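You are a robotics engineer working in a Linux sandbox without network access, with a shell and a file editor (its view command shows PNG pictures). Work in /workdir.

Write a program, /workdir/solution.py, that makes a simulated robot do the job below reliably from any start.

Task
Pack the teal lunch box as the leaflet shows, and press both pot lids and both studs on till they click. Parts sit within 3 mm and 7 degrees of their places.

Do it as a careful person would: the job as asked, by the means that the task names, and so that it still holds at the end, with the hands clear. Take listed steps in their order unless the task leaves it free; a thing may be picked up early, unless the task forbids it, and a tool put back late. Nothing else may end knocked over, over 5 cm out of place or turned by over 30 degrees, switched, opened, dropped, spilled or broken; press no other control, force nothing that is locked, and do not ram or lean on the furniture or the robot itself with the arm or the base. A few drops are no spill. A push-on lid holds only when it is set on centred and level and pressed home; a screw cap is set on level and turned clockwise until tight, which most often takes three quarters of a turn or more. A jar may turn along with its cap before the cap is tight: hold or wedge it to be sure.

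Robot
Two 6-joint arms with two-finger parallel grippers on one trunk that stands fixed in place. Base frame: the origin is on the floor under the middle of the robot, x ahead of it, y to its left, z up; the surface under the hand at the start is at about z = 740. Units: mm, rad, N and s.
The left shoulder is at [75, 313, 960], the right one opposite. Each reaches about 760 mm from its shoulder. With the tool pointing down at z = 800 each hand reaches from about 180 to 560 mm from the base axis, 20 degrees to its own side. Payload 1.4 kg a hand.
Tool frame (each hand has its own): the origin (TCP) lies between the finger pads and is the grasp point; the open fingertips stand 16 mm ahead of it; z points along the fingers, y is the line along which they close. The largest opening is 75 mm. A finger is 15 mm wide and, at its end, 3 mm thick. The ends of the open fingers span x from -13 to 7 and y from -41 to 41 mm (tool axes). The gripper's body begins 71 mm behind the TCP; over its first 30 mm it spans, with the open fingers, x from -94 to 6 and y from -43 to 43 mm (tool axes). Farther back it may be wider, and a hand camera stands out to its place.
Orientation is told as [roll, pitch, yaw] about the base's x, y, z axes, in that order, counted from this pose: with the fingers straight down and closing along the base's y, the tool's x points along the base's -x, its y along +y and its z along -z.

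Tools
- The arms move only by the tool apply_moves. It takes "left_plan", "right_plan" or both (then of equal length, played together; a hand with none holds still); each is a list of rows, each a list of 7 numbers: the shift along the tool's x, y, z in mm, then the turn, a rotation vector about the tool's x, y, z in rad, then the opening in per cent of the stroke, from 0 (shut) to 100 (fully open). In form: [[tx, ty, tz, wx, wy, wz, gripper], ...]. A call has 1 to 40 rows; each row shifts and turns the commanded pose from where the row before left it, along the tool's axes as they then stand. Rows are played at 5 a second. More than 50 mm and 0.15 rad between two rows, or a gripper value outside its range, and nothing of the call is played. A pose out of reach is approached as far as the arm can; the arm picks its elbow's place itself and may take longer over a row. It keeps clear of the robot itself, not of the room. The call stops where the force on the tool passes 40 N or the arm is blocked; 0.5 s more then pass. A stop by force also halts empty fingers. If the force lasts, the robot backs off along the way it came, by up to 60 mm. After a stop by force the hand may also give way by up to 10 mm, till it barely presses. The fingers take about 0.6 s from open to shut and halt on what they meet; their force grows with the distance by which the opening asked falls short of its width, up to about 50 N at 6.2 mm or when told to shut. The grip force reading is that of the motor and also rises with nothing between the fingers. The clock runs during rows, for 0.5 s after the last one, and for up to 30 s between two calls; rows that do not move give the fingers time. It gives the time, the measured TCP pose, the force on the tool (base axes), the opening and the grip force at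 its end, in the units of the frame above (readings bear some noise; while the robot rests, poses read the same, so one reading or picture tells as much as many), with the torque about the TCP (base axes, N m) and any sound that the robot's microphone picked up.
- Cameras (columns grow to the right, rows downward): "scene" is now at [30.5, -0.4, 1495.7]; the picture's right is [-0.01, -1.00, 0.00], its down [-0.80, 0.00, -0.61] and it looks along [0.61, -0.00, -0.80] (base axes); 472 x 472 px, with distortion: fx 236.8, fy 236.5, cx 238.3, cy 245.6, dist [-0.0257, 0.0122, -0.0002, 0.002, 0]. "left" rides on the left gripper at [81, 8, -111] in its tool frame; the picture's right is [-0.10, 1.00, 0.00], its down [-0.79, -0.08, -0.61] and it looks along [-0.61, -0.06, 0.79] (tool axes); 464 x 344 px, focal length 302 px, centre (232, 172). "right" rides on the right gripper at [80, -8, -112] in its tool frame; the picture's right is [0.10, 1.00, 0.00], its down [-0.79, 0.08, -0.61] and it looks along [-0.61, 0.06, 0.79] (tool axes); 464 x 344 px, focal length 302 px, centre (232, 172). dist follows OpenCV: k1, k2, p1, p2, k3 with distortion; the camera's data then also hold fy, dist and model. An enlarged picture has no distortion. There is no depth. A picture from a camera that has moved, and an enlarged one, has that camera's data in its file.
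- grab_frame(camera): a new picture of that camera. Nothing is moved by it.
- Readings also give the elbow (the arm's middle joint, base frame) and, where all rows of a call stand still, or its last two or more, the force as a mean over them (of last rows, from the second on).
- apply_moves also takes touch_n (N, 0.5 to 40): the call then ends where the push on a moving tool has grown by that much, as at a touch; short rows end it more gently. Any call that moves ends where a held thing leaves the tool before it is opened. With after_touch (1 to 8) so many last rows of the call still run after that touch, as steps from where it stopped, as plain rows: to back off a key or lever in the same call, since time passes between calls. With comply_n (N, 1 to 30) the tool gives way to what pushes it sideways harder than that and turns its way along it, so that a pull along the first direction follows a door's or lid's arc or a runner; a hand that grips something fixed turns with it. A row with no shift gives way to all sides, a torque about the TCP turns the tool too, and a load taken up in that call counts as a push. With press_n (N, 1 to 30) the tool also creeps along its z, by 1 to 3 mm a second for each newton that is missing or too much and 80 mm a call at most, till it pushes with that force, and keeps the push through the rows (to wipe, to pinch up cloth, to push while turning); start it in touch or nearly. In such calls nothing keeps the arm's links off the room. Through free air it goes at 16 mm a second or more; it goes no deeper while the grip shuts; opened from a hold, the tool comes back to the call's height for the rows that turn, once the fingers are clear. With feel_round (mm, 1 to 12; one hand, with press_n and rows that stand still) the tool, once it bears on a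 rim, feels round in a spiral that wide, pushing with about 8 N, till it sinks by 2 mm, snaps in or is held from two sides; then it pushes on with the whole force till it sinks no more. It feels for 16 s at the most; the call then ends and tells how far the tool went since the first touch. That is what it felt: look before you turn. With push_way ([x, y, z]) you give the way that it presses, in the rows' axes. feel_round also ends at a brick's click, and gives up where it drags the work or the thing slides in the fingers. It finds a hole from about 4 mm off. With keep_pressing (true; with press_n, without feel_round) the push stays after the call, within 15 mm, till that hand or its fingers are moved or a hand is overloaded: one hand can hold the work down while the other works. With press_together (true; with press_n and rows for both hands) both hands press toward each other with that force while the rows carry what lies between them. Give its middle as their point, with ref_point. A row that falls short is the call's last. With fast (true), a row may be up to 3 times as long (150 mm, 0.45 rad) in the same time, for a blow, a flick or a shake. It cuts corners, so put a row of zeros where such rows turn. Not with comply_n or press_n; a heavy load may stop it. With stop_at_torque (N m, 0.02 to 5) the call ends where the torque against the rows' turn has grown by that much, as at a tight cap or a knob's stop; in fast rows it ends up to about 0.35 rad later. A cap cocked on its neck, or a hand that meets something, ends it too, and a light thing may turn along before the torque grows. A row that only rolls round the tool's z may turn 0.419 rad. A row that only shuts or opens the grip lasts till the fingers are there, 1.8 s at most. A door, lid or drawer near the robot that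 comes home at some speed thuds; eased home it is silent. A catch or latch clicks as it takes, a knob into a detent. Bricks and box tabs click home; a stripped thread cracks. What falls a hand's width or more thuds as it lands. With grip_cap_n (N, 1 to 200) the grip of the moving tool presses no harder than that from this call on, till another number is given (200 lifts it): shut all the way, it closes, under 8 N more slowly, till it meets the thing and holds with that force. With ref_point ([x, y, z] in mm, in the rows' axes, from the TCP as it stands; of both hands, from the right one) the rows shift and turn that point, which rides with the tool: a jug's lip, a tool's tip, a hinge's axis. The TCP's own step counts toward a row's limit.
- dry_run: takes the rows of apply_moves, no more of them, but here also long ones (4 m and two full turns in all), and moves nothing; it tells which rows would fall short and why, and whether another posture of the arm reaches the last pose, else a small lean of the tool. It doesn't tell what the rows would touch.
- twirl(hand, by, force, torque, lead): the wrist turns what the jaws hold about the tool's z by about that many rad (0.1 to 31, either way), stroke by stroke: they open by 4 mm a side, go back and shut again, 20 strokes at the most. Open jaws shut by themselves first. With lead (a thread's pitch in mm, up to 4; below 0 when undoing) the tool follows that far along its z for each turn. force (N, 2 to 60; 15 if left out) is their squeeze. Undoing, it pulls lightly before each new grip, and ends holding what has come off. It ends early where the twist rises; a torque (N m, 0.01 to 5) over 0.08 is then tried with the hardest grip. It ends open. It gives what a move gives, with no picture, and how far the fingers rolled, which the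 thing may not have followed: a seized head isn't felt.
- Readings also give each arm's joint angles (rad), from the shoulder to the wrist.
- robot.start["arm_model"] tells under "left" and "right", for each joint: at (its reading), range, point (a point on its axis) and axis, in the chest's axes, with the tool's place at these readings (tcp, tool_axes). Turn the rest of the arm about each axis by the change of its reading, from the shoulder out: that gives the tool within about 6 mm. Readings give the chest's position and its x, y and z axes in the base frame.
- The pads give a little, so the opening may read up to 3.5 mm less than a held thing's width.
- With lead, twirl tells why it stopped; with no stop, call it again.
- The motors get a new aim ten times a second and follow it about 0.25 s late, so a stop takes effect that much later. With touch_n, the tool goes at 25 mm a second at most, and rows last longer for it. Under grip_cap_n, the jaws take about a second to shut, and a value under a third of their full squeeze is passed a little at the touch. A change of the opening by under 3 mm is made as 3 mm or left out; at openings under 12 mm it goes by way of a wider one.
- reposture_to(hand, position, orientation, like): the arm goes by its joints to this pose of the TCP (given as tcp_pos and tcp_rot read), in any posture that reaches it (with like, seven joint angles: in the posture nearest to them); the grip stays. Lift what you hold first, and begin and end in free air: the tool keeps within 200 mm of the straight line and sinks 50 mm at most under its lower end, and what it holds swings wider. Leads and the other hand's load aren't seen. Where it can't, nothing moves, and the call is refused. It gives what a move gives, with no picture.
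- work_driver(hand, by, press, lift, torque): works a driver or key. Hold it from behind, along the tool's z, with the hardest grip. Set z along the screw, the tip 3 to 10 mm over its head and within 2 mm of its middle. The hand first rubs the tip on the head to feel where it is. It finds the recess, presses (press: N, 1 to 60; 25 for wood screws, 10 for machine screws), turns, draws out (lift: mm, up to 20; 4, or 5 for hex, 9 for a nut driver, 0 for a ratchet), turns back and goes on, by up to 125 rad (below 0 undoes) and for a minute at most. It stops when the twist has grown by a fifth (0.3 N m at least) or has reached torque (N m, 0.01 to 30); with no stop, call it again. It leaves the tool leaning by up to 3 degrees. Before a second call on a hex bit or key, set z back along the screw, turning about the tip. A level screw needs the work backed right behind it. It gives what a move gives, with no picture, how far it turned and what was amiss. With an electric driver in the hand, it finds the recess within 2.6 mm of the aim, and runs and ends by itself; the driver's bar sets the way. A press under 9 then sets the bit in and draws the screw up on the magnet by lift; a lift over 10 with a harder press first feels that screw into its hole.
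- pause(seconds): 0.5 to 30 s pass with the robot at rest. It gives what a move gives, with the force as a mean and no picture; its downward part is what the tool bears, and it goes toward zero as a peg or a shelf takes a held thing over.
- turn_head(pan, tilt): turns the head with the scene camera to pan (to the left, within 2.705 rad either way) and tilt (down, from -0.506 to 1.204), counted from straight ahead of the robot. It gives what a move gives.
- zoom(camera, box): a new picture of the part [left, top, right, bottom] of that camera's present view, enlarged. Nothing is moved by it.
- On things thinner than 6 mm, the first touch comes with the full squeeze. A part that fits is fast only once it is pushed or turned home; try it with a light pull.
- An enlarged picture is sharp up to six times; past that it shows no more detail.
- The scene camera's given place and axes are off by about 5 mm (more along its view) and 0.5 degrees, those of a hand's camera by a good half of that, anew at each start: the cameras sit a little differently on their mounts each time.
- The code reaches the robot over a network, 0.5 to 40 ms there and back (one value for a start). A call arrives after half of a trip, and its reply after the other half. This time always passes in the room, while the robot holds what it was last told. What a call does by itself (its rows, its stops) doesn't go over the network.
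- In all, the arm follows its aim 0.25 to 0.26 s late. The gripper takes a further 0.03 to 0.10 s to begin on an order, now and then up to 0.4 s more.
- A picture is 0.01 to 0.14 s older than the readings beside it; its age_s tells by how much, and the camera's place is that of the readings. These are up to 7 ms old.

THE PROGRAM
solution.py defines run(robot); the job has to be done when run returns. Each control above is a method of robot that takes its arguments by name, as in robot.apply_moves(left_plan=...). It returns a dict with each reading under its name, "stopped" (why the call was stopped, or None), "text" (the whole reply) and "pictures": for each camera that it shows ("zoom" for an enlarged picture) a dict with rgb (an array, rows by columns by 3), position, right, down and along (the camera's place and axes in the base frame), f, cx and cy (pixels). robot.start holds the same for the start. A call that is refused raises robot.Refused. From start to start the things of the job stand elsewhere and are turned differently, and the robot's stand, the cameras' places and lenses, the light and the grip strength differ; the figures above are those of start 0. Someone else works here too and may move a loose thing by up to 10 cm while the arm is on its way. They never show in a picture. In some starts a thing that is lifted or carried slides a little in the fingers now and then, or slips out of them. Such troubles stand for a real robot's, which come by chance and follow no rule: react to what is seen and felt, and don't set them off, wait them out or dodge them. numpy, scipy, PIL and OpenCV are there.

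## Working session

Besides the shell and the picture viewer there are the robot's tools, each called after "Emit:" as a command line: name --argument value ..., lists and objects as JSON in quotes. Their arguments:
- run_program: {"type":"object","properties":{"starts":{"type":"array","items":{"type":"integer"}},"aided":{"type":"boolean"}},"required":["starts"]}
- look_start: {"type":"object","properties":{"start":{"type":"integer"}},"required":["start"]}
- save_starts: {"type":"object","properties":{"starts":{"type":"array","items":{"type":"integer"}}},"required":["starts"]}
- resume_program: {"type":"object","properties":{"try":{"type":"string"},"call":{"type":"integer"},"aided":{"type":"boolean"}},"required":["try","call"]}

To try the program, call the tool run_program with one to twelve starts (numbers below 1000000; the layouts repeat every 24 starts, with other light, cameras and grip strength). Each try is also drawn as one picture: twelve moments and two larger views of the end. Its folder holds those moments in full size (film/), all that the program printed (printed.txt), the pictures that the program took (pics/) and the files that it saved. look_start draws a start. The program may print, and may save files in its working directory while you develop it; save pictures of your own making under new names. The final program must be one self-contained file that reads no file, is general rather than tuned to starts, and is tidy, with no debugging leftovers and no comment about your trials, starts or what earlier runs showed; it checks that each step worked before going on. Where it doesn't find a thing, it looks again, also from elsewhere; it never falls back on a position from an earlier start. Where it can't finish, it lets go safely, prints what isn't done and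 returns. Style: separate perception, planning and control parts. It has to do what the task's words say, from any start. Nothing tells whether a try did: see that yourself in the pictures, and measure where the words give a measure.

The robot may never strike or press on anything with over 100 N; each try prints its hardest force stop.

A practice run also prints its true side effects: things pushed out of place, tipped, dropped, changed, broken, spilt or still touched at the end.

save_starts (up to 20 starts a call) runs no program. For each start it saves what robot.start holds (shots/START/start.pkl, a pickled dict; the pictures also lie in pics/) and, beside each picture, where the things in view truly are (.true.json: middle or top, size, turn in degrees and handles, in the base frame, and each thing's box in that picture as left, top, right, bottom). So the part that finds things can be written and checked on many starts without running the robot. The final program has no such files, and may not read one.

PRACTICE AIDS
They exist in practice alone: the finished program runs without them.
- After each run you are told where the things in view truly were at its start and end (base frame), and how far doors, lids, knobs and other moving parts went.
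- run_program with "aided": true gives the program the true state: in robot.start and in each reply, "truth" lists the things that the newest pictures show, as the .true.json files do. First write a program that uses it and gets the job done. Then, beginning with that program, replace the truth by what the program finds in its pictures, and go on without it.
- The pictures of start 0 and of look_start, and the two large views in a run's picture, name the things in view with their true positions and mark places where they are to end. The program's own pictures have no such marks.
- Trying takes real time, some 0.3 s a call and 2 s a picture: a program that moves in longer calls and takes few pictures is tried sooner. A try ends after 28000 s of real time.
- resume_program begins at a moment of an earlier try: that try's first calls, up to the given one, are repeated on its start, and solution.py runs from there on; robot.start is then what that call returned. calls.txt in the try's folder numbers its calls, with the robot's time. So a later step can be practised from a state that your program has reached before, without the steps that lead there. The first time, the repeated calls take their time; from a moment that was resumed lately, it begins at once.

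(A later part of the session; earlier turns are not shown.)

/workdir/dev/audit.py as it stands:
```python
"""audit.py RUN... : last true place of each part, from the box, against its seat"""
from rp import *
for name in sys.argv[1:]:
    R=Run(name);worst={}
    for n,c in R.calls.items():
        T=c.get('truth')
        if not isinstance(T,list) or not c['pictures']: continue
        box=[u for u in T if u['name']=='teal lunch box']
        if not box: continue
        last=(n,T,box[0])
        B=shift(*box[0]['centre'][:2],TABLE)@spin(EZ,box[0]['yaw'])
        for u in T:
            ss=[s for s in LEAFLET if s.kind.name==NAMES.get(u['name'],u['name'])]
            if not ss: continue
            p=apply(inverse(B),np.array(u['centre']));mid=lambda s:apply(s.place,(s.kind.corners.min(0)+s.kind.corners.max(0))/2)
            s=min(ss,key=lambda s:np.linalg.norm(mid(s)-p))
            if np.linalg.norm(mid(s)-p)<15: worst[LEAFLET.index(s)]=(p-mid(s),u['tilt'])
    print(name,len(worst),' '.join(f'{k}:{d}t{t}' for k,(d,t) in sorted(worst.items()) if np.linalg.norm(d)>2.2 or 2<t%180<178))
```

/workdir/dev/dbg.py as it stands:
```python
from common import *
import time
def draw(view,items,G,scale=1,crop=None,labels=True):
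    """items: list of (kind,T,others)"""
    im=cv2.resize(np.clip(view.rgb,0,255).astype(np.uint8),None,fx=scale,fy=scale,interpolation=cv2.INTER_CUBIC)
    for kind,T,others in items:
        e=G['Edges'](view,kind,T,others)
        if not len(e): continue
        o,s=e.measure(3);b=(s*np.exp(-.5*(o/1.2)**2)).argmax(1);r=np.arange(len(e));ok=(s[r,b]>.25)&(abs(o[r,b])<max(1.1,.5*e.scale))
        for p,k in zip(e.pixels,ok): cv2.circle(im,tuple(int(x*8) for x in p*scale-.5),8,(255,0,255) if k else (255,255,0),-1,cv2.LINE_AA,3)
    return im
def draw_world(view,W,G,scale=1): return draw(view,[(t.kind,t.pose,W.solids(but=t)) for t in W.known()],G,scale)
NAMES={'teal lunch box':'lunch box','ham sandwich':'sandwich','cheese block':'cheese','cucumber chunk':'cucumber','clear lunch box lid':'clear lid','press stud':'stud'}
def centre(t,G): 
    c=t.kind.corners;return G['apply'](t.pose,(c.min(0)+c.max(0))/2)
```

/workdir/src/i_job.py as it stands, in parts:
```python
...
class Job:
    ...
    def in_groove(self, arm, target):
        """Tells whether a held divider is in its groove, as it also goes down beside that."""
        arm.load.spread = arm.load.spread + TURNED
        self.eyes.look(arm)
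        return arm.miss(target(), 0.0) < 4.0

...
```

Emit:
run_program --starts '[20,12,13,15]' --aided true

```text
start 20: the program ran to its end; ended at 145 s after 120 calls; force stops 0; side effects: none; picture: runs/033_start20/film.png
truly, at the start (base frame, mm): teal lunch box middle [515.0, 62.0, 765.0], turned -90.0 degrees; ice pack middle [693.0, 426.0, 747.0], turned -76.0 degrees; divider middle [561.0, 265.0, 775.0], turned -87.0 degrees; divider middle [596.0, 267.0, 775.0], turned -87.0 degrees; divider middle [631.0, 269.0, 775.0], turned -87.0 degrees; ham sandwich middle [394.0, 300.0, 768.0], turned -110.0 degrees; ham sandwich middle [290.0, 134.0, 763.0], turned 141.0 degrees; cheese block middle [323.0, 517.0, 762.0], turned 166.0 degrees; flapjack middle [474.0, 252.0, 771.0], turned -87.0 degrees; cucumber chunk middle [305.0, 311.0, 762.0], turned 19.0 degrees; red pot middle [476.0, 513.0, 771.0], turned 83.0 degrees; yellow pot middle [552.0, 343.0, 771.0], turned -87.0 degrees; clear lunch box lid middle [566.0, -253.0, 778.0], turned -90.0 degrees; red pot lid middle [452.0, -138.0, 756.0], turned -90.0 degrees; yellow pot lid middle [298.0, -281.0, 746.0], turned -82.0 degrees; press stud middle [376.0, -65.0, 750.0], turned 171.0 degrees
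truly, at the end (base frame, mm): teal lunch box middle [515.0, 62.0, 765.0], turned -90.0 degrees; ice pack middle [693.0, 426.0, 747.0], turned -76.0 degrees; divider middle [515.0, 137.0, 769.0], turned -90.0 degrees; divider middle [539.0, 53.0, 769.0], turned -90.0 degrees; divider middle [491.0, 53.0, 769.0], turned -90.0 degrees; ham sandwich middle [394.0, 300.0, 768.0], turned -110.0 degrees; ham sandwich middle [290.0, 134.0, 763.0], turned 141.0 degrees; cheese block middle [323.0, 517.0, 762.0], turned 166.0 degrees; flapjack middle [474.0, 252.0, 771.0], turned -87.0 degrees; cucumber chunk middle [305.0, 311.0, 762.0], turned 19.0 degrees; red pot middle [476.0, 513.0, 771.0], turned 83.0 degrees; yellow pot middle [552.0, 343.0, 771.0], turned -87.0 degrees; clear lunch box lid middle [566.0, -253.0, 778.0], turned -90.0 degrees; red pot lid middle [452.0, -138.0, 756.0], turned -90.0 degrees; yellow pot lid middle [298.0, -281.0, 746.0], turned -82.0 degrees; press stud middle [376.0, -65.0, 750.0], turned 171.0 degrees

start 12: the program ran to its end; ended at 153 s after 123 calls; force stops 0; side effects: none; picture: runs/033_start12/film.png
truly, at the start (base frame, mm): teal lunch box middle [507.0, 9.0, 765.0], turned -93.0 degrees; ice pack middle [698.0, 308.0, 749.0], turned 74.0 degrees; divider middle [550.0, 216.0, 775.0], turned -94.0 degrees; divider middle [585.0, 213.0, 775.0], turned -94.0 degrees; divider middle [620.0, 210.0, 775.0], turned -94.0 degrees; ham sandwich middle [250.0, 258.0, 763.0], turned -86.0 degrees; ham sandwich middle [457.0, 352.0, 773.0], turned 72.0 degrees; cheese block middle [316.0, 137.0, 762.0], turned -125.0 degrees; flapjack middle [461.0, 215.0, 771.0], turned -94.0 degrees; cucumber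 chunk middle [453.0, 476.0, 772.0], turned -1.0 degrees; red pot middle [558.0, 376.0, 771.0], turned -94.0 degrees; yellow pot middle [552.0, 294.0, 771.0], turned -94.0 degrees; clear lunch box lid middle [567.0, -306.0, 778.0], turned -90.0 degrees; red pot lid middle [454.0, -190.0, 756.0], turned -90.0 degrees; yellow pot lid middle [364.0, -370.0, 746.0], turned 89.0 degrees; press stud middle [359.0, -454.0, 750.0], turned 140.0 degrees
truly, at the end (base frame, mm): teal lunch box middle [507.0, 9.0, 765.0], turned -93.0 degrees; ice pack middle [698.0, 308.0, 749.0], turned 74.0 degrees; divider middle [510.0, 84.0, 769.0], turned -93.0 degrees; divider middle [530.0, -1.0, 769.0], turned -93.0 degrees; divider middle [483.0, 2.0, 769.0], turned -93.0 degrees; ham sandwich middle [250.0, 258.0, 763.0], turned -86.0 degrees; ham sandwich middle [457.0, 352.0, 773.0], turned 72.0 degrees; cheese block middle [316.0, 137.0, 762.0], turned -125.0 degrees; flapjack middle [461.0, 215.0, 771.0], turned -94.0 degrees; cucumber chunk middle [453.0, 476.0, 772.0], turned -1.0 degrees; red pot middle [558.0, 376.0, 771.0], turned -94.0 degrees; yellow pot middle [552.0, 294.0, 771.0], turned -94.0 degrees; clear lunch box lid middle [567.0, -306.0, 778.0], turned -90.0 degrees; red pot lid middle [454.0, -190.0, 756.0], turned -90.0 degrees; yellow pot lid middle [364.0, -370.0, 746.0], turned 89.0 degrees; press stud middle [359.0, -454.0, 750.0], turned 140.0 degrees

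start 13: the program ran to its end; ended at 160 s after 123 calls; force stops 0; side effects: none; picture: runs/033_start13/film.png
truly, at the start (base frame, mm): teal lunch box middle [462.0, 57.0, 765.0], turned -92.0 degrees; ice pack middle [461.0, 513.0, 775.0], turned -120.0 degrees; divider middle [496.0, 265.0, 775.0], turned -90.0 degrees; divider middle [531.0, 265.0, 775.0], turned -90.0 degrees; divider middle [566.0, 265.0, 775.0], turned -90.0 degrees; ham sandwich middle [217.0, 398.0, 763.0], turned -5.0 degrees; ham sandwich middle [266.0, 211.0, 763.0], turned -169.0 degrees; cheese block middle [318.0, 127.0, 762.0], turned -31.0 degrees; flapjack middle [408.0, 257.0, 771.0], turned -90.0 degrees; cucumber chunk middle [640.0, 394.0, 762.0], turned 116.0 degrees; red pot middle [347.0, 560.0, 761.0], turned -168.0 degrees; yellow pot middle [492.0, 343.0, 771.0], turned -90.0 degrees; clear lunch box lid middle [516.0, -253.0, 778.0], turned -90.0 degrees; red pot lid middle [402.0, -138.0, 756.0], turned -90.0 degrees; yellow pot lid middle [211.0, -138.0, 746.0], turned 20.0 degrees; press stud middle [294.0, -156.0, 750.0], turned -172.0 degrees
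truly, at the end (base frame, mm): teal lunch box middle [462.0, 57.0, 765.0], turned -92.0 degrees; ice pack middle [461.0, 513.0, 775.0], turned -120.0 degrees; divider middle [464.0, 132.0, 769.0], turned -92.0 degrees; divider middle [485.0, 47.0, 769.0], turned -92.0 degrees; divider middle [437.0, 49.0, 769.0], turned -92.0 degrees; ham sandwich middle [217.0, 398.0, 763.0], turned -5.0 degrees; ham sandwich middle [266.0, 211.0, 763.0], turned -169.0 degrees; cheese block middle [318.0, 127.0, 762.0], turned -31.0 degrees; flapjack middle [408.0, 257.0, 771.0], turned -90.0 degrees; cucumber chunk middle [640.0, 394.0, 762.0], turned 116.0 degrees; red pot middle [347.0, 560.0, 761.0], turned -168.0 degrees; yellow pot middle [492.0, 343.0, 771.0], turned -90.0 degrees; clear lunch box lid middle [516.0, -253.0, 778.0], turned -90.0 degrees; red pot lid middle [402.0, -138.0, 756.0], turned -90.0 degrees; yellow pot lid middle [211.0, -138.0, 746.0], turned 20.0 degrees; press stud middle [294.0, -156.0, 750.0], turned -172.0 degrees

start 15: the program ran to its end; ended at 147 s after 120 calls; force stops 0; side effects: none; picture: runs/033_start15/film.png
truly, at the start (base frame, mm): teal lunch box middle [465.0, 62.0, 765.0], turned -90.0 degrees; ice pack middle [568.0, 437.0, 775.0], turned -90.0 degrees; divider middle [496.0, 265.0, 775.0], turned -90.0 degrees; divider middle [531.0, 265.0, 775.0], turned -90.0 degrees; divider middle [566.0, 265.0, 775.0], turned -90.0 degrees; ham sandwich middle [263.0, 167.0, 763.0], turned 19.0 degrees; ham sandwich middle [620.0, 305.0, 769.0], turned 167.0 degrees; cheese block middle [370.0, 395.0, 772.0], turned 34.0 degrees; flapjack middle [408.0, 257.0, 771.0], turned -90.0 degrees; cucumber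 chunk middle [460.0, 496.0, 772.0], turned 170.0 degrees; red pot middle [367.0, 495.0, 771.0], turned -154.0 degrees; yellow pot middle [492.0, 343.0, 771.0], turned -90.0 degrees; clear lunch box lid middle [518.0, -249.0, 778.0], turned -87.0 degrees; red pot lid middle [397.0, -141.0, 756.0], turned -87.0 degrees; yellow pot lid middle [402.0, -221.0, 756.0], turned -87.0 degrees; press stud middle [453.0, -446.0, 750.0], turned 14.0 degrees
truly, at the end (base frame, mm): teal lunch box middle [465.0, 62.0, 765.0], turned -90.0 degrees; ice pack middle [568.0, 437.0, 775.0], turned -90.0 degrees; divider middle [465.0, 137.0, 769.0], turned -90.0 degrees; divider middle [489.0, 53.0, 769.0], turned -90.0 degrees; divider middle [442.0, 52.0, 769.0], turned -90.0 degrees; ham sandwich middle [263.0, 167.0, 763.0], turned 19.0 degrees; ham sandwich middle [620.0, 305.0, 769.0], turned 167.0 degrees; cheese block middle [370.0, 395.0, 772.0], turned 34.0 degrees; flapjack middle [408.0, 257.0, 771.0], turned -90.0 degrees; cucumber chunk middle [460.0, 496.0, 772.0], turned 170.0 degrees; red pot middle [367.0, 495.0, 771.0], turned -154.0 degrees; yellow pot middle [492.0, 343.0, 771.0], turned -90.0 degrees; clear lunch box lid middle [518.0, -249.0, 778.0], turned -87.0 degrees; red pot lid middle [397.0, -141.0, 756.0], turned -87.0 degrees; yellow pot lid middle [402.0, -221.0, 756.0], turned -87.0 degrees; press stud middle [453.0, -446.0, 750.0], turned 14.0 degrees
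```

```bash
cd /workdir; for s in 20 12 13 15; do echo "# $s"; awk '/^== 0/{f=1} f' runs/033_start$s/trace.txt | grep -E "insert|GROOVE|sits|TROUB|held\[" | awk '/insert/{p=1} /sits/{p=0; print} p' | sed 's/cam[0-9].*ERR/ERR/; s/tilt.*GROOVE/GROOVE/' | cut -c1-220; done
```

```text
# 20
   insert 31>33.1(0.6,-0.5)F0 27>28.7(0.0,-0.2)F1 23>25.5(0.5,-0.3)F2 19>20.9(-0.0,0.0)F0 8>10.4(0.0,-0.0)F1 -2>0.7(0.2,0.4)F3
  look#58 l held[True 72 [-0.1  0.  -0.1 -0.  -0.   0. ]] ERR[0.5 0.2 0.5] GROOVE 0.7 -> True
  sits True [-0.6 -0.1  0.   1.5  0.1  0.2]
   insert 31>31.7(0.1,0.5)F0 27>28.5(0.7,0.2)F2 23>23.4(-0.2,0.4)F0 19>19.7(0.2,0.7)F-0 8>9.0(-0.1,0.3)F0 -2>0.1(-0.1,0.2)F3
  look#86 l held[True 70 [-0.1  0.  -0.1  0.  -0.1 -0. ]] ERR[ 0.1 -0.2  0.4] GROOVE 0.6 -> True
  sits True [-0.3  0.6  0.1 -0.2  0.2  0.3]
   insert 30>30.5(-0.9,0.4)F2 26>27.2(-0.9,0.4)F2 22>24.1(-0.7,0.5)F3 18>19.8(-0.9,0.4)F1 7>8.5(-0.4,0.2)F2 -2>0.1(-0.3,0.5)F6
  look#116 l held[True 65/72 [-0.2  0.   0.1  0.  -0.5 -0. ]] ERR[-0.3  0.1  0.4] GROOVE 0.6 -> True
  sits True [-0.9  0.1  0.1 -0.  -0.  -0.1]
# 12
   insert 32>30.0(-0.8,-0.4)F-1 28>27.4(0.5,-1.2)F0 24>26.4(1.0,-1.2)F6 19>25.4(1.1,-1.3)F12 X 30>30.2(0.7,-2.0)F1
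  look#54 l held[True 93 [ 0.1  0.  -0.3 -0.   0.  -0. ]] ERR[ 0.1 -0.7  1.5] tilt 0/1
   insert 21>26.4(1.4,-1.4)F9 17>25.3(1.4,-1.1)F14 X 29>28.1(-1.3,1.3)F1
  look#58 l held[True 94 [ 0.1  0.  -0.2 -0.  -0.  -0. ]] ERR[-1.2 -0.   1.9] tilt 0/1
   insert 30>30.7(-1.3,0.5)F1 21>22.7(-1.6,-0.0)F2 17>18.2(-1.8,-0.9)F2 6>7.3(-1.8,-0.5)F2 -2>0.8(-1.1,0.3)F8
  look#64 l held[True 71 [-0.1  0.   0.  -0.  -0.3  0. ]] ERR[-0.4 -0.4  1. ] GROOVE 0.1 -> True
  sits True [-0.8  0.1  0.   1.1  0.   0.2]
   insert 32>33.0(0.2,1.0)F1 28>28.9(0.3,0.9)F1 24>22.9(-0.4,-0.2)F0 20>19.8(-0.4,-0.1)F-1 9>10.3(-0.1,0.5)F2 -2>0.5(0.1,0.6)F6
  look#91 l held[True 78 [-0.2 -0.  -0.1 -0.   0.   0. ]] ERR[-0.5 -0.5  0.7] GROOVE 0.2 -> True
  sits True [-0.3  0.  -0.   1.3  0.1  0. ]
   insert 32>31.9(-0.8,1.1)F-0 28>29.3(-0.1,0.7)F1 24>26.0(-0.0,0.6)F2 20>20.6(-0.6,0.6)F1 16>16.8(-0.5,0.7)F2 5>6.2(-0.6,0.7)F0 -2>1.5(-0.4,0.8)F5
  look#119 l held[True 65/69 [-0.1 -0.   0.   0.  -0.2 -0. ]] ERR[-0.8 -1.   1.3] GROOVE 0.6 -> True
  sits True [-0.7  0.5  0.1 -0.4  0.1 -0.4]
# 13
   insert 32>32.4(1.0,-0.1)F1 28>29.9(1.2,-0.2)F1 24>27.6(1.2,-0.7)F3 20>26.6(1.2,0.5)F11 X 31>32.0(2.1,-1.2)F2
  look#55 l held[True 94 [ 0.1 -0.  -0.2  0.1 -0.  -0. ]] ERR[-0.1  0.1  2.2] tilt 0/1
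   insert 31>31.7(2.4,-0.1)F0 23>27.2(1.5,-0.7)F11 19>26.4(1.1,-0.5)F15 X 30>29.9(0.0,1.2)F1
  look#60 l held[True 94 [ 0.  -0.  -0.1  0.  -0.  -0. ]] ERR[-1.3  0.   1.9] tilt 0/0
   insert 22>22.4(-0.9,1.2)F1 18>19.1(-1.0,0.6)F0 7>7.5(-0.8,0.8)F2 -2>1.5(-1.1,0.5)F8
  look#65 l held[True 81 [-0.1  0.   0.  -0.  -0.3  0. ]] ERR[-1.2 -0.4  1.7] GROOVE 0.7 -> True
  sits True [-0.9  0.   0.   1.2  0.1  0.4]
   insert 33>33.2(-1.4,0.0)F1 29>28.7(-2.2,0.8)F1 25>26.2(-0.9,-0.1)F2 21>22.0(-0.7,-0.1)F2 17>18.0(-0.4,0.0)F1 6>6.7(-0.7,-0.6)F1 -2>0.3(-0.3,-0.0)F7
  look#92 l held[True 74 [-0.1  0.  -0.2  0.   0.   0. ]] ERR[-0.1 -0.1  0.6] GROOVE 0.4 -> True
  sits True [-0.7  0.1  0.   1.4  0.1  0.1]
   insert 34>33.9(0.6,-0.2)F2 30>28.8(-0.0,0.7)F1 26>25.0(0.8,0.5)F1 22>21.3(0.0,-0.2)F-0 18>17.8(0.7,0.1)F2 7>6.2(1.0,-0.0)F2 -2>0.2(0.3,-0.7)F10
  look#119 l held[True 65/60 [-0.1 -0.  -0.   0.  -0.1 -0. ]] ERR[-0.2 -0.7  0.4] GROOVE 0.2 -> True
  sits True [-0.7  0.   0.   1.   0.   0.3]
# 15
   insert 31>31.3(0.5,0.2)F1 27>27.2(0.4,-1.1)F-0 23>24.4(-0.3,-0.6)F2 19>20.2(-0.6,-1.1)F1 8>9.2(-0.3,-1.0)F2 -2>0.9(0.2,-1.3)F6
  look#60 l held[True 75 [-0.1  0.1 -0.1 -0.  -0.   0. ]] ERR[ 0.5 -0.3  0.8] GROOVE 0.2 -> True
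  sits True [-0.6 -0.1  0.   1.   0.1  0.4]
   insert 31>31.9(0.1,0.8)F1 27>27.4(0.7,1.2)F0 23>23.7(-0.5,0.7)F1 19>20.2(-0.2,0.3)F2 8>6.9(-0.2,0.5)F-0 -2>1.4(-0.2,0.8)F7
  look#87 l held[True 68/79 [-0.1  0.  -0.1 -0.   0.  -0. ]] ERR[-0.1  0.4  1.4] GROOVE 0.8 -> True
  sits True [-0.6  0.8  0.1 -0.4  0.1  0. ]
   insert 33>33.2(0.2,-0.8)F2 29>28.9(-0.2,-0.3)F1 25>24.7(0.1,-0.2)F2 21>19.8(-0.5,-0.5)F0 17>16.5(-0.1,-0.4)F2 6>5.1(0.5,0.0)F0 -2>0.2(0.6,0.4)F10
  look#116 l held[True 62/62 [-0.1  0.  -0.   0.  -0.3  0. ]] ERR[0.4 0.5 0.4] GROOVE 0.6 -> True
  sits True [-0.2  0.8  0.1 -0.2  0.   0.2]
```

```bash
cd /workdir; sed -i 's/return arm.miss(target(), 0.0) < 4.0/return arm.miss(target(), 0.0) < 3.0/' src/i_job.py; python3 build.py drops=4
```

```text
2735 lines
```

Emit:
run_program --starts '[71,60,63,64]' --aided true

```text
start 71: the program ran to its end; ended at 658 s after 548 calls; force stops 0; side effects: none; picture: runs/034_start71/film.png
truly, at the start (base frame, mm): teal lunch box middle [515.0, 18.0, 765.0], turned -89.0 degrees; ice pack middle [552.0, 405.0, 775.0], turned -113.0 degrees; divider middle [546.0, 215.0, 775.0], turned -90.0 degrees; divider middle [581.0, 215.0, 775.0], turned -90.0 degrees; divider middle [616.0, 215.0, 775.0], turned -90.0 degrees; ham sandwich middle [270.0, 158.0, 763.0], turned 59.0 degrees; ham sandwich middle [384.0, 361.0, 768.0], turned 126.0 degrees; cheese block middle [682.0, 257.0, 762.0], turned -79.0 degrees; flapjack middle [458.0, 207.0, 771.0], turned -90.0 degrees; cucumber chunk middle [347.0, 479.0, 762.0], turned -30.0 degrees; red pot middle [376.0, 175.0, 761.0], turned -105.0 degrees; yellow pot middle [542.0, 293.0, 771.0], turned -90.0 degrees; clear lunch box lid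 middle [566.0, -303.0, 778.0], turned -90.0 degrees; red pot lid middle [452.0, -188.0, 756.0], turned -90.0 degrees; yellow pot lid middle [332.0, -152.0, 746.0], turned 159.0 degrees; press stud middle [286.0, -460.0, 750.0], turned 167.0 degrees
truly, at the end (base frame, mm): teal lunch box middle [514.0, 21.0, 765.0], turned -88.0 degrees; ice pack middle [513.0, 54.0, 769.0], turned -178.0 degrees; divider middle [512.0, 95.0, 769.0], turned -88.0 degrees; divider middle [538.0, 13.0, 769.0], turned -88.0 degrees; divider middle [490.0, 11.0, 769.0], turned -88.0 degrees; ham sandwich middle [549.0, 94.0, 767.0], turned -178.0 degrees; ham sandwich middle [475.0, 94.0, 767.0], turned 91.0 degrees; cheese block middle [467.0, 11.0, 766.0], turned -88.0 degrees; flapjack middle [561.0, 14.0, 765.0], turned -88.0 degrees; cucumber chunk middle [515.0, 12.0, 766.0], turned -44.0 degrees; red pot middle [481.0, -54.0, 765.0], turned 130.0 degrees; yellow pot middle [552.0, -52.0, 765.0], turned 164.0 degrees; clear lunch box lid middle [514.0, 20.0, 802.0], turned -88.0 degrees; red pot lid middle [481.0, -54.0, 783.0], turned -166.0 degrees; yellow pot lid middle [552.0, -52.0, 783.0], turned 72.0 degrees; press stud middle [511.0, 143.0, 788.0], turned -20.0 degrees
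Trying again: the left arm was stopped: TEST: the held thing left the tool
Trying again: the left arm was stopped: TEST: the held thing left the tool
Trying again: the right arm was stopped: TEST: the held thing left the tool

start 60: the program ran to its end; ended at 2755 s after 2234 calls; force stops 2, the hardest at 46 N; side effects: none; picture: runs/034_start60/film.png
truly, at the start (base frame, mm): teal lunch box middle [507.0, 10.0, 765.0], turned -93.0 degrees; ice pack middle [697.0, 308.0, 749.0], turned 74.0 degrees; divider middle [550.0, 216.0, 775.0], turned -94.0 degrees; divider middle [585.0, 213.0, 775.0], turned -94.0 degrees; divider middle [620.0, 211.0, 775.0], turned -94.0 degrees; ham sandwich middle [250.0, 258.0, 763.0], turned -85.0 degrees; ham sandwich middle [457.0, 353.0, 773.0], turned 72.0 degrees; cheese block middle [316.0, 137.0, 762.0], turned -125.0 degrees; flapjack middle [461.0, 215.0, 771.0], turned -94.0 degrees; cucumber chunk middle [453.0, 476.0, 772.0], turned -1.0 degrees; red pot middle [558.0, 376.0, 771.0], turned -94.0 degrees; yellow pot middle [552.0, 294.0, 771.0], turned -94.0 degrees; clear lunch box lid middle [567.0, -305.0, 778.0], turned -90.0 degrees; red pot lid middle [454.0, -190.0, 756.0], turned -90.0 degrees; yellow pot lid middle [365.0, -370.0, 746.0], turned 89.0 degrees; press stud middle [359.0, -454.0, 750.0], turned 140.0 degrees
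truly, at the end (base frame, mm): teal lunch box middle [430.0, 378.0, 809.0], turned 89.0 degrees; ham sandwich middle [470.0, 307.0, 796.0], turned -91.0 degrees; ham sandwich middle [398.0, 308.0, 806.0], turned -179.0 degrees; flapjack middle [359.0, 274.0, 761.0], turned -8.0 degrees; clear lunch box lid middle [424.0, 375.0, 772.0], turned 89.0 degrees; press stud middle [335.0, 132.0, 750.0], turned -166.0 degrees; press stud middle [378.0, 105.0, 750.0], turned 153.0 degrees
Trying again: the left arm was stopped: TEST: the held thing left the tool
GAVE UP divider
Trying again: the left arm was stopped: TEST: the held thing left the tool
Trying again: the flapjack cannot be taken where it lies
Trying again: the flapjack cannot be taken where it lies
Trying again: the flapjack cannot be taken where it lies
Trying again: the flapjack cannot be taken where it lies
Trying again: the flapjack cannot be taken where it lies
Trying again: the flapjack cannot be taken where it lies
Trying again: the flapjack cannot be taken where it lies
Trying again: the flapjack cannot be taken where it lies
Trying again: the flapjack cannot be taken where it lies
GAVE UP flapjack
Trying again: the right arm was stopped: TEST: the held thing left the tool
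Trying again: the fingers did not close on the yellow pot lid
Trying again: the lunch box is not where it was
Trying again: the left arm was stopped: TEST: the held thing left the tool
Trying again: the lunch box is not where it was
Trying again: the lunch box is not found
GAVE UP stud
Trying again: the left arm was stopped: stopped in row 6 (left hand): the force on the tool passed its limit at 40 N (the readings are from after the stop); the commanded pose is now the measured one
Trying again: the left arm was stopped: stopped in row 6 (left hand): the force on the tool passed its limit at 46 N (the readings are from after the stop); the commanded pose is now the measured one
Trying again: the left arm was stopped: stopped in row 15 (left hand): the held thing left the tool; the commanded pose is now the measured one
Trying again: the lunch box is not found
Trying again: the lunch box is not found
Trying again: the lunch box is not found
Trying again: the lunch box is not found
Trying again: the lunch box is not found
Trying again: the lunch box is not found
Trying again: the lunch box is not found
Trying again: the lunch box is not found
Trying again: the lunch box is not found
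Not done: ['stud']

start 63: the program ran to its end; ended at 1256 s after 902 calls; force stops 0; side effects: lunch sandwich0 broken; picture: runs/034_start63/film.png
truly, at the start (base frame, mm): teal lunch box middle [465.0, 62.0, 765.0], turned -90.0 degrees; ice pack middle [568.0, 437.0, 775.0], turned -90.0 degrees; divider middle [496.0, 265.0, 775.0], turned -90.0 degrees; divider middle [531.0, 265.0, 775.0], turned -90.0 degrees; divider middle [566.0, 265.0, 775.0], turned -90.0 degrees; ham sandwich middle [263.0, 167.0, 763.0], turned 19.0 degrees; ham sandwich middle [620.0, 305.0, 769.0], turned 167.0 degrees; cheese block middle [370.0, 395.0, 772.0], turned 34.0 degrees; flapjack middle [408.0, 257.0, 771.0], turned -90.0 degrees; cucumber chunk middle [460.0, 496.0, 772.0], turned 170.0 degrees; red pot middle [367.0, 495.0, 771.0], turned -154.0 degrees; yellow pot middle [492.0, 343.0, 771.0], turned -90.0 degrees; clear lunch box lid middle [518.0, -249.0, 778.0], turned -87.0 degrees; red pot lid middle [397.0, -141.0, 756.0], turned -87.0 degrees; yellow pot lid middle [402.0, -221.0, 756.0], turned -87.0 degrees; press stud middle [453.0, -446.0, 750.0], turned 14.0 degrees
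truly, at the end (base frame, mm): teal lunch box middle [455.0, 75.0, 765.0], turned -114.0 degrees; ice pack middle [469.0, 105.0, 769.0], turned 156.0 degrees; divider middle [486.0, 143.0, 769.0], turned -114.0 degrees; divider middle [473.0, 57.0, 769.0], turned -114.0 degrees; divider middle [514.0, 131.0, 745.0], turned -115.0 degrees; ham sandwich middle [519.0, 129.0, 768.0], turned 155.0 degrees; ham sandwich middle [452.0, 160.0, 767.0], turned 156.0 degrees; cheese block middle [408.0, 87.0, 766.0], turned 67.0 degrees; flapjack middle [494.0, 47.0, 765.0], turned -114.0 degrees; cucumber chunk middle [451.0, 68.0, 766.0], turned -144.0 degrees; red pot middle [393.0, 22.0, 765.0], turned -178.0 degrees; yellow pot middle [456.0, -6.0, 765.0], turned 57.0 degrees; clear lunch box lid middle [455.0, 75.0, 802.0], turned -114.0 degrees; red pot lid middle [393.0, 22.0, 783.0], turned 99.0 degrees; yellow pot lid middle [456.0, -6.0, 783.0], turned 55.0 degrees; press stud middle [405.0, -36.0, 788.0], turned 157.0 degrees
Trying again: the left arm was stopped: TEST: the held thing left the tool
Trying again: the fingers did not close on the divider
Trying again: the fingers did not close on the divider
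Trying again: the fingers did not close on the divider
Trying again: the divider cannot be taken where it lies
Trying again: the divider cannot be taken where it lies
Trying again: the divider cannot be taken where it lies
Trying again: the divider cannot be taken where it lies
GAVE UP divider
Trying again: the left arm was stopped: TEST: the held thing left the tool
Trying again: the right arm was stopped: TEST: the held thing left the tool
Trying again: the right arm was stopped: TEST: the held thing left the tool

start 64: the program ran to its end; ended at 837 s after 603 calls; force stops 0; side effects: none; picture: runs/034_start64/film.png
truly, at the start (base frame, mm): teal lunch box middle [465.0, 162.0, 765.0], turned -90.0 degrees; ice pack middle [568.0, 537.0, 775.0], turned -90.0 degrees; divider middle [496.0, 365.0, 775.0], turned -90.0 degrees; divider middle [531.0, 365.0, 775.0], turned -90.0 degrees; divider middle [566.0, 365.0, 775.0], turned -90.0 degrees; ham sandwich middle [560.0, 659.0, 768.0], turned 164.0 degrees; ham sandwich middle [278.0, 198.0, 763.0], turned 43.0 degrees; cheese block middle [375.0, 434.0, 772.0], turned 67.0 degrees; flapjack middle [408.0, 357.0, 771.0], turned -90.0 degrees; cucumber chunk middle [681.0, 464.0, 762.0], turned 140.0 degrees; red pot middle [429.0, 554.0, 771.0], turned 8.0 degrees; yellow pot middle [492.0, 443.0, 771.0], turned -90.0 degrees; clear lunch box lid middle [516.0, -153.0, 778.0], turned -90.0 degrees; red pot lid middle [402.0, -38.0, 756.0], turned -90.0 degrees; yellow pot lid middle [345.0, -207.0, 752.0], turned -9.0 degrees; press stud middle [532.0, -327.0, 750.0], turned -81.0 degrees
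truly, at the end (base frame, mm): teal lunch box middle [466.0, 162.0, 765.0], turned -90.0 degrees; ice pack middle [466.0, 194.0, 769.0], turned 180.0 degrees; divider middle [466.0, 236.0, 769.0], turned -90.0 degrees; divider middle [489.0, 153.0, 769.0], turned -90.0 degrees; divider middle [442.0, 153.0, 769.0], turned -90.0 degrees; ham sandwich middle [428.0, 235.0, 767.0], turned 90.0 degrees; ham sandwich middle [501.0, 236.0, 767.0], turned 0.0 degrees; cheese block middle [418.0, 152.0, 766.0], turned 90.0 degrees; flapjack middle [513.0, 149.0, 765.0], turned -90.0 degrees; cucumber chunk middle [466.0, 153.0, 766.0], turned 124.0 degrees; red pot middle [430.0, 87.0, 765.0], turned -23.0 degrees; yellow pot middle [501.0, 88.0, 765.0], turned 69.0 degrees; clear lunch box lid middle [466.0, 161.0, 802.0], turned -90.0 degrees; red pot lid middle [430.0, 87.0, 783.0], turned 96.0 degrees; yellow pot lid middle [501.0, 88.0, 783.0], turned 65.0 degrees; press stud middle [466.0, 40.0, 788.0], turned 100.0 degrees
Trying again: the left arm was stopped: TEST: the held thing left the tool
Trying again: the left arm was stopped: TEST: the held thing left the tool
GAVE UP flapjack
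Trying again: the left arm was stopped: TEST: the held thing left the tool
Trying again: the right arm was stopped: TEST: the held thing left the tool
Trying again: the lunch box is not where it was
```

```bash
cd /workdir; head -1 runs/034_start*/trace.txt | grep -v '^$'; dev/sum.sh 034_start71 034_start64 | sed 's/{search[^}]*}//g; s/{SCOUT[^}]*}//g; s/TROUBLE the \(left\|right\) arm was stopped: TEST: the held thing left the tool/DROP/g' | cut -c1-2600
```

```text
==> runs/034_start60/trace.txt <==
drops {12: 11, 5: 17, 14: 17, 1: 13}
==> runs/034_start63/trace.txt <==
drops {2: 9, 13: 15, 11: 15, 5: 11}
==> runs/034_start64/trace.txt <==
drops {13: 17, 11: 9, 8: 12, 5: 11}
==> runs/034_start71/trace.txt <==
drops {11: 11, 10: 6, 2: 3, 13: 15}
#### 034_start71
  ## 0 divider @34: l w60 L16 ok(-0.3,0.8) ## 1 divider @62: l w60 L28 ok(0.2,0.1) ## 2 divider @89: l w60 L30 {DROP}  {RECOVERED div0 [618. 214. 775.] 4 ERR[2.8 0.6 0.3] tilt 4/7} ## 2 divider @110: l w60 L42 ok(-0.6,0.1) ## 3 ice pack @136: l w15 L15 ok(1.2,-0.2) ## 4 sandwich @161: l w52 L23 ok(1.5,0.2) ## 5 sandwich @189: l w52 L21 ok(-0.1,-0.1) ## 6 cheese @213: l w48 L38  ok(-0.7,0.7) ## 7 cucumber @245: l w35 L22   ## 7 cucumber @249:  l w35 L22  ok(-0.1,-0.1) ## 8 flapjack @280: l w48 L30  ok(-0.9,-1.3) ## 9 red pot @304: l w52 L22 ok(-0.2,-0.9) ## 10 yellow pot @336: l w52 L38 {DROP}  {RECOVERED yelpot [532. 289. 776.] 0 ERR[-0.   1.   0.2] tilt 0/90} ## 10 yellow pot @359: l w52 L38 ok(-0.2,1.2) ## 11 red pot lid @384: r w58 L0  ## 11 red pot lid @386: r w58 L8 ## 11 red pot lid @388: r w58 L0 snapF15 ok(-0.0,0.1) ## 12 yellow pot lid @414: r w58 L22 snapF9 ok(-0.0,-0.7) ## review: | fla [-0.9 -1.4] | cuc [-0.1 -0. ] | san0 [-0.6  0. ] | san1 [1.6 0.3] | che [-0.7  0.7] ## 13 clear lid @440: r w69 L30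 {DROP}  {RECOVERED clelid [512.  18. 824.] 1 ERR[ 0.1 -0.4  0.3] tilt 1/0} ## 14 stud @467: r w20 L0 VIA  ## 14 stud @488: l w20 L0  snapF19 ok(-0.2,0.3) ## 15 stud @517: r w20 L7  snapF16 ok(0.2,-0.1) {time 658.1 cpu 102}
#### 034_start64
  ## 0 divider @33: l w60 L5 ok(-0.3,0.7) ## 1 divider @65: l w60 L12 ok(-0.8,0.7) ## 2 divider @93: l w60 L20 ok(-0.9,0.4) ## 3 ice pack @122: l w15 L38 s4/0 ok(0.6,1.2) ## 4 sandwich @150: l w52 L1 ok(0.5,-0.6) ## 5 sandwich @170: l w52 L47 {DROP}  {RECOVERED san1 [560. 354. 786.] 3 ERR[0.1 1.5 1.5] tilt 3/0} ## 5 sandwich @192: l w52 L13 ok(0.7,-0.2) ## 6 cheese @215: l w48 L0  ok(0.0,0.7) ## 7 cucumber @236: l w35 L45  OFF(-0.6,-2.6) ## 7 cucumber @259: l w35 L15  ## 7 cucumber @261: l w35 L0 ok(-0.1,-0.5) ## 8 flapjack @285: l w48 L8  {DROP}  {RECOVERED fla [ 751. -113.  768.] 41 ERR[ 221.9 -266.7    3.2] tilt 41/0} ## 8 flapjack @309: r w32 L49 VIA   ## 8 flapjack @313:  r w32 L45 VIA   ## 8 flapjack @326:  r w32 L43 VIA  ## 8 flapjack @337: r w32 L37 VIA  ## 8 flapjack @339: r w48 L15 VIA   ## 8 flapjack @343: r w48 L7 VIA   ## 8 flapjack @347:  r w32 L56 VIA   ## 8 flapjack @360:  r w32 L42 VIA   {GIVE UP flapjack} ## 9 red pot @374: l w52 L1 ok(0.7,-1.2) ## 10 yellow pot @398: l w52 L1 ok(-0.6,0.5) ## 11 red pot lid @422: l w58 L0 {DROP}  {RECOVERED redpotlid [421.  28. 752.] 12 ERR[-1.1 -0.6 -0. ] tilt 12/12} ## 11 red pot lid @444: l w58 L5 snapF15 ok(0.1,0.1) ## 12 yellow pot lid @473: r w58 L42 snapF13 ok(0.1,-0.3) ## review: | fla [269.2 222.6] | cuc [-0.  -0.4] | san0 [ 0.5 -0.6] | san1 [ 0.8 -0.3] | che [0.1 0.7] ## 13 clear lid @500: r w13 L45 {DROP}  {RECOVERED clelid [481. 166. 824.] 1 ERR[-0.1  0.1  0.2] tilt 1/0} ## 14 stud @527: l w20 L45  snapF20 ok(-0.4,0.1) ## 15 stud @557: r w20 L45  {TROUBLE the lunch box is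 not where it was} {RECOVERED stu1 held} ## 15 stud @580: snapF17 ok(0.5,0.1) {time 836.8 cpu 208}
```

```bash
cd /workdir; dev/sum.sh 034_start60 034_start63 | sed 's/{search[^}]*}//g; s/{SCOUT[^}]*}//g; s/TROUBLE the \(left\|right\) arm was stopped: TEST: the held thing left the tool/DROP/g; s/{lost[^}]*}//g' | cut -c1-5200
```

```text
#### 034_start60
  ## 0 divider @34: l w60 L14 X ok(0.4,-0.0) ## 1 divider @68: l w60 L27 {DROP}  {RECOVERED div0 [517. -16. 761.] 32 ERR[0.9 0.2 0.6] tilt 32/90} ## 1 divider @93: l w60 L27 X X X X X X X insFAIL X X X X X X X insFAIL X X X X X X X insFAIL {stopover None HANDOVER w60 cost11.0} ## 1 divider @234: X X X X X X X insFAIL X X X X X X X insFAIL X X X X X X X insFAIL {stopover None HANDOVER w60 cost11.8} ## 1 divider @356: X X X X X X X insFAIL X X X X X X X insFAIL X X X X X X X insFAIL {stopover None HANDOVER w60 cost11.8} ## 1 divider @477: X X X X X X X insFAIL X X X X X X X insFAIL X X X X X X X insFAIL {stopover None HANDOVER w3 cost15.3} ## 1 divider @605: X X X X X X X insFAIL X X X X X X X insFAIL X X X X X X X insFAIL {stopover None HANDOVER w60 cost13.0} ## 1 divider @729: X X X X X X X insFAIL X X X X X X X insFAIL X X X X X X X insFAIL {stopover None HANDOVER w3 cost16.6} ## 1 divider @851: X X X X X X X insFAIL X X X X X X X insFAIL X X X X X X X insFAIL {stopover None HANDOVER w60 cost13.4} ## 1 divider @975: X X X X X X X insFAIL X X X X X X X insFAIL X X X X X X X insFAIL {stopover None HANDOVER w3 cost17.8} {GIVE UP divider}  ## 2 divider @1105: r w49 L0 VIA {stopover None HANDOVER w60 cost10.0} ## 2 divider @1135: ok(-0.4,0.4) ## 3 ice pack @1152: l w50 L38 s4/-34 VIA slid#1165[-7.9,0.2,12.3,-0.9,2.1,0.8] {stopover [300. -35. 747.] HANDOVER w15 cost11.0} ## 3 ice pack @1180: X X ok(-1.3,0.2) ## 4 sandwich @1206: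 l w52 L15 ok(0.7,1.4) ## 5 sandwich @1227: l w52 L7 {DROP}  {RECOVERED san0 [506. 200. 788.] 28 ERR[-9.  10.3  4.9] tilt 28/64} ## 5 sandwich @1250: l w52 L62 s8/0 VIA ## 5 sandwich @1252: l w52 L11 VIA ## 5 sandwich @1269: r w52 L52 VIA slid#1278[4.5,0.0,1.9,-0.1,-0.3,0.1] slid#1280[2.3,0.2,5.4,-0.5,-1.3,-0.1] ## 5 sandwich @1286: l w52 L1 ok(-1.0,0.5) ## 6 cheese @1308: l w48 L15  ok(-0.5,0.2) ## 7 cucumber @1330: l w35 L22 ok(-1.1,-0.1) ## 8 flapjack @1353: {TROUBLE the flapjack cannot be taken where it lies} ## 8 flapjack @1363: {TROUBLE the flapjack cannot be taken where it lies} ## 8 flapjack @1373: {TROUBLE the flapjack cannot be taken where it lies} ## 8 flapjack @1383: {TROUBLE the flapjack cannot be taken where it lies} ## 8 flapjack @1393: {TROUBLE the flapjack cannot be taken where it lies} ## 8 flapjack @1403: {TROUBLE the flapjack cannot be taken where it lies} ## 8 flapjack @1413: {TROUBLE the flapjack cannot be taken where it lies} ## 8 flapjack @1423: {TROUBLE the flapjack cannot be taken where it lies} ## 8 flapjack @1433: {TROUBLE the flapjack cannot be taken where it lies} {GIVE UP flapjack} ## 9 red pot @1433: l w52 L22 ok(-0.5,0.2) ## 10 yellow pot @1459: l w52 L37 ok(-0.9,0.1) ## 11 red pot lid @1483: r w58 L0 snapF11 ok(-0.3,-0.2) ## 12 yellow pot lid @1510: r w58 L22 {DROP}  {RECOVERED yelpotlid [ 474. -140.  780.] 44 ERR[-5.3  2.   8.4] tilt 44/130} ## 12 yellow pot lid @1532: r w58 L50 VIA ## 12 yellow pot lid @1534: r w58 L24 ## 12 yellow pot lid @1536: r w58 L29 VIA {TROUBLE the fingers did not close on the yellow pot lid}  ## 12 yellow pot lid @1558: l w58 L28 VIA slid#1569[-3.2,0.1,-2.2,-0.1,5.8,2.2] ## 12 yellow pot lid @1577: l w58 L38 snapF14 ok(0.8,-0.6) ## review: | fla [-220.4 -111. ] | cuc [-1.  0.] | san0 [-1.2  0.5] | san1 [0.2 1.4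] | che [-0.7 -0. ] ## 13 clear lid @1606: r w69 L38 {TROUBLE the lunch box is not where it was} {RECOVERED clelid held} ## 13 clear lid @1632: ok(-0.5,-0.2) ## 14 stud @1649: l w20 L22  {DROP}  {RECOVERED stu0 [543. 124. 750.] 0 ERR[189.4 584.9   0.1] tilt 0/0} ## 14 stud @1673: r w20 L0 VIA  ## 14 stud @1690: l w20 L0  slid#1705[4.6,-0.2,-5.3,-0.5,5.9,-0.0] X X X X X slid#1732[3.9,0.4,-4.3,0.3,0.5,0.4] X X insFAIL X X X X X insFAIL X X X X X X X insFAIL {stopover None HANDOVER w20 cost17.1} slid#1828[5.9,0.2,2.2,0.1,6.3,0.2] ## 14 stud @1828: ## 14 stud @1836: l w20 L30  slid#1851[0.9,0.1,-1.1,-0.1,5.7,0.2] X X X X X X X insFAIL X X X X X X X insFAIL X X X X X X X insFAIL ## 14 stud @1969: l w20 L30  X X X X X X X insFAIL X X X X X X X insFAIL X X X X X X X insFAIL ## 14 stud @2099: l w20 L7  ## 14 stud @2101: l w20 L22  {TROUBLE the lunch box is not where it was}  {RECOVERED stu0 held} ## 14 stud @2122: {TROUBLE the lunch box is not found} {GIVE UP stud} {TROUBLE the left arm was stopped: stopped in row 6 (left hand): the force on the tool passed its limit at 40 N (the readings are from after the stop);}  {RECOVERED stu0 held} {TROUBLE the left arm was stopped: stopped in row 6 (left hand): the force on the tool passed its limit at 46 N (the readings are from after the stop);} heldFalse#2138 {TROUBLE the left arm was stopped: stopped in row 15 (left hand): the held thing left the tool; the commanded pose is now the measured one}  {RECOVERED stu0 [372.  98. 751.] 0} ## 15 stud @2150: {TROUBLE the lunch box is not found}  ## 15 stud @2160: {TROUBLE the lunch box is not found}  ## 15 stud @2170: {TROUBLE the lunch box is not found}  ## 15 stud @2180: {TROUBLE the lunch box is not found}  ## 15 stud @2190: {TROUBLE the lunch box is not found}  ## 15 stud @2200: {TROUBLE the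 lunch box is not found}  ## 15 stud @2210: {TROUBLE the lunch box is not found}  ## 15 stud @2220: {TROUBLE the lunch box is not found}  ## 15 stud
#### 034_start63
  ## 0 divider @34: l w60 L5 X X ok(-0.7,0.2) ## 1 divider @70: l w60 L12 ok(-0.1,0.7) ## 2 divider @96: l w60 L20 {DROP}  {RECOVERED div2 [505. 122. 763.] 29 ERR[ 0.6 -0.2  1.5] tilt 29/81} ## 2 divider @118: l w49 L22 VIA {TROUBLE the fingers did not close on the divider}  ## 2 divider @138: l w49 L6 VIA {TROUBLE the fingers did not close on the divider}  ## 2 divider @156: r w60 L50 s-14/34 VIA {TROUBLE the fingers did not close on the divider}  ## 2 divider @180: l w49 L14 VIA  ## 2 divider @182: {TROUBLE the divider cannot be taken where it lies} ## 2 divider @193: {TROUBLE the divider cannot be taken where it lies} ## 2 divider @203: {TROUBLE the divider cannot be taken where it lies} ## 2 divider @213: {TROUBLE the divider cannot be taken where it lies} {GIVE UP divider} ## 3 ice pack @213: l w15 L37 ok(-0.3,1.1) ## 4 sandwich @239: l w52 L22 slid#249[-6.4,-0.0,8.4,1.4,-1.4,-1.0] OFF(-3.2,-3.1) ## 4 sandwich @266: l w52 L15 slid#275[-8.8,-1.0,5.8,0.8,3.0,-0.0] ok(1.5,-0.7,a3.6) ## 5 sandwich @297: l w52 L27 {DROP}  {RECOVERED san1 [610. 163. 766.] 0 ERR[ 1.1 -0.4  0.7] tilt 0/90} ## 5 sandwich @322: l w46 L30 VIA slid#333[5.5,-0.1,12.4,0.1,1.2,0.1] ## 5 sandwich @338: r w52 L37 VIA ## 5 sandwich @356: l w52 L0 OFF(-1.7,-1.1) ## 5 sandwich @377: l w52 L1 s-4/0 ok(-1.9,-0.4) ## 6 cheese @402: l w32 L0  ok(-1.1,0.4) ## 7 cucumber @424: l w35 L15   ## 7 cucumber @452:  l w35 L15   ## 7 cucumber @465:  r w35 L15   ## 7 cucumber @498:  l w35 L15   ## 7 cucumber @511:  r w35 L15   ## 7 cucumber @543:  r w35 L15   ## 7 cucumber @575:  r w35 L15   ## 7 cucumber @609:  r w35 L15  ok(-0.9,-0.1,z1.1,a3.4) ## 8 flapjack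 @645: l w48 L15  ok(0.2,-0.5) ## 9 red pot @673: l w52 L2 ok(1.0,0.1) ## 10 yellow pot @697: l w52 L1 ok(-0.6,0.7) ## 11 red pot lid @721: r w58 L0 {DROP}  {RECOVERED redpotlid [396.  16. 783.] 6 ERR[-0.2 -0.6 -0.2] tilt 6/0} ## 11 red pot lid @750: l w58 L6 snapF14 ok(-1.2,-0.3) ## 12 yellow pot lid @776: r w58 L0 snapF9 ok(0.5,-1.3) ## review: | fla [ 0.4 -0.4] | cuc [-0.8 -0. ] | san0 [ 1.6 -0.6] | san1 [-1.7 -0.3] | che [-1.  1.] ## 13 clear lid @804: r w13 L30 {DROP}  {RECOVERED clelid [459.  70. 824.] 1 ERR[ 0.5 -0.6  0.2] tilt 1/0} ## 14 stud @829: r w20 L0 VIA  ## 14 stud @846: l w20 L0  snapF14 ok(-0.3,0.4) ## 15 stud @872: r w20 L45 s-4/0  snapF22 ok(0.6,0.3) {time 1256.2 cpu 315}
```

```bash
cd /workdir; awk '/^== 1 divider @93/,/^== 1 divider @234/' runs/034_start60/trace.txt | head -16 | cut -c1-260; cd dev; python3 rp.py 034_start60 95 107 111 115 120 s=1 c=3 2>&1 | tail -2 | cut -c1-200; grep -n "look#\(9[0-9]\|1[01][0-9]\) " ../runs/034_start60/trace.txt | cut -c1-20 | tr '\n' ' '
```

```text
== 1 divider @93 t=117.6
  take div2 left at [580. 207. 775.] w60 lean27 skew0/0 cost1.6 
  look#95 l cam1.3/0.2 fooboa:77 yelpot:89 div2:89 icepac:93
   #99 130.3s {'grip_cap_n': 25.0} w 59.7 g 20.4 F [-3.4, 0.5, 1.5]  
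  look#103 l held[True 95 [-0.7  0.1 -1.3 -0.2  1.1 -0.1]] cam0.4/0.2 fooboa:83 yelpot:87 icepac:82 ERR[-0.1  0.6  2.3] tilt 4/4
  look#105 l held[True 93 [-0.  -0.1  0.  -0.1  0.1 -0. ]] cam0.9/0.2 lunbox:83 div0:91d2 lidboa:53 fooboa:31n10 ERR[-0.1 -0.7  2.3] tilt 0/1
  look#108 l held[True 87 [ 0.1  0.1 -0.2 -0.2  0.1  0. ]] cam0.4/0.1 lunbox:79 div0:92 lidboa:48n28 ERR[-0.  -0.2  1.4] tilt 0/1
   insert 32>32.0(-0.3,1.5)F1 28>30.5(0.6,1.3)F3 24>29.4(1.8,1.7)F6 X 34>34.5(1.7,1.4)F0
  look#114 l held[True 90 [ 0.1  0.  -0.1 -0.1  0.1 -0. ]] cam0.3/0.0 lunbox:77d2 div0:92d2 lidboa:49n27 ERR[-1.3 -0.7  2.2] tilt 0/1
   insert 33>32.2(1.8,-0.0)F3 25>29.9(2.6,0.5)F9 21>29.0(4.2,0.4)F12 X 33>33.1(-0.5,0.8)F2
  look#119 l held[True 89 [ 0.5 -0.  -0.4  0.1  1.5 -0. ]] cam0.3/0.1 lunbox:79 div0:82d2 lidboa:43n28 ERR[-0.2 -0.5  1. ] tilt 1/1
   insert 25>29.9(2.4,0.8)F10 21>29.2(3.6,1.1)F12 X 33>33.3(0.8,1.9)F0
  look#123 l held[True 90 [ 0.4 -0.1 -0.4  0.1  1.3 -0.1]] cam0.4/0.1 lunbox:78 div0:79d3 lidboa:51d3 ERR[-0.8 -0.3  2. ] tilt 1/1
   insert 33>32.9(0.4,0.2)F1 25>30.2(3.4,0.2)F8 21>29.0(7.8,-2.0)F6 X 33>33.6(-0.1,-1.1)F2
  look#128 l held[True 89 [ 0.  -0.1 -0.1  0.1  0.2 -0. ]] cam0.1/0.1 lunbox:76 div0:85d2 lidboa:50 ERR[-0.8 -0.6  1.6] tilt 0/0
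   insert 33>32.3(-0.5,0.6)F3 25>30.3(1.1,0.4)F8 21>29.4(2.2,0.6)F13 X 33>33.5(1.3,-0.1)F2
                                                                               ~~~~~~~~~~~~~~~^^^
KeyError: 107
42:  look#95 l cam1. 44:  look#103 l held 45:  look#105 l held 46:  look#108 l held 48:  look#114 l held 50:  look#119 l held 
```

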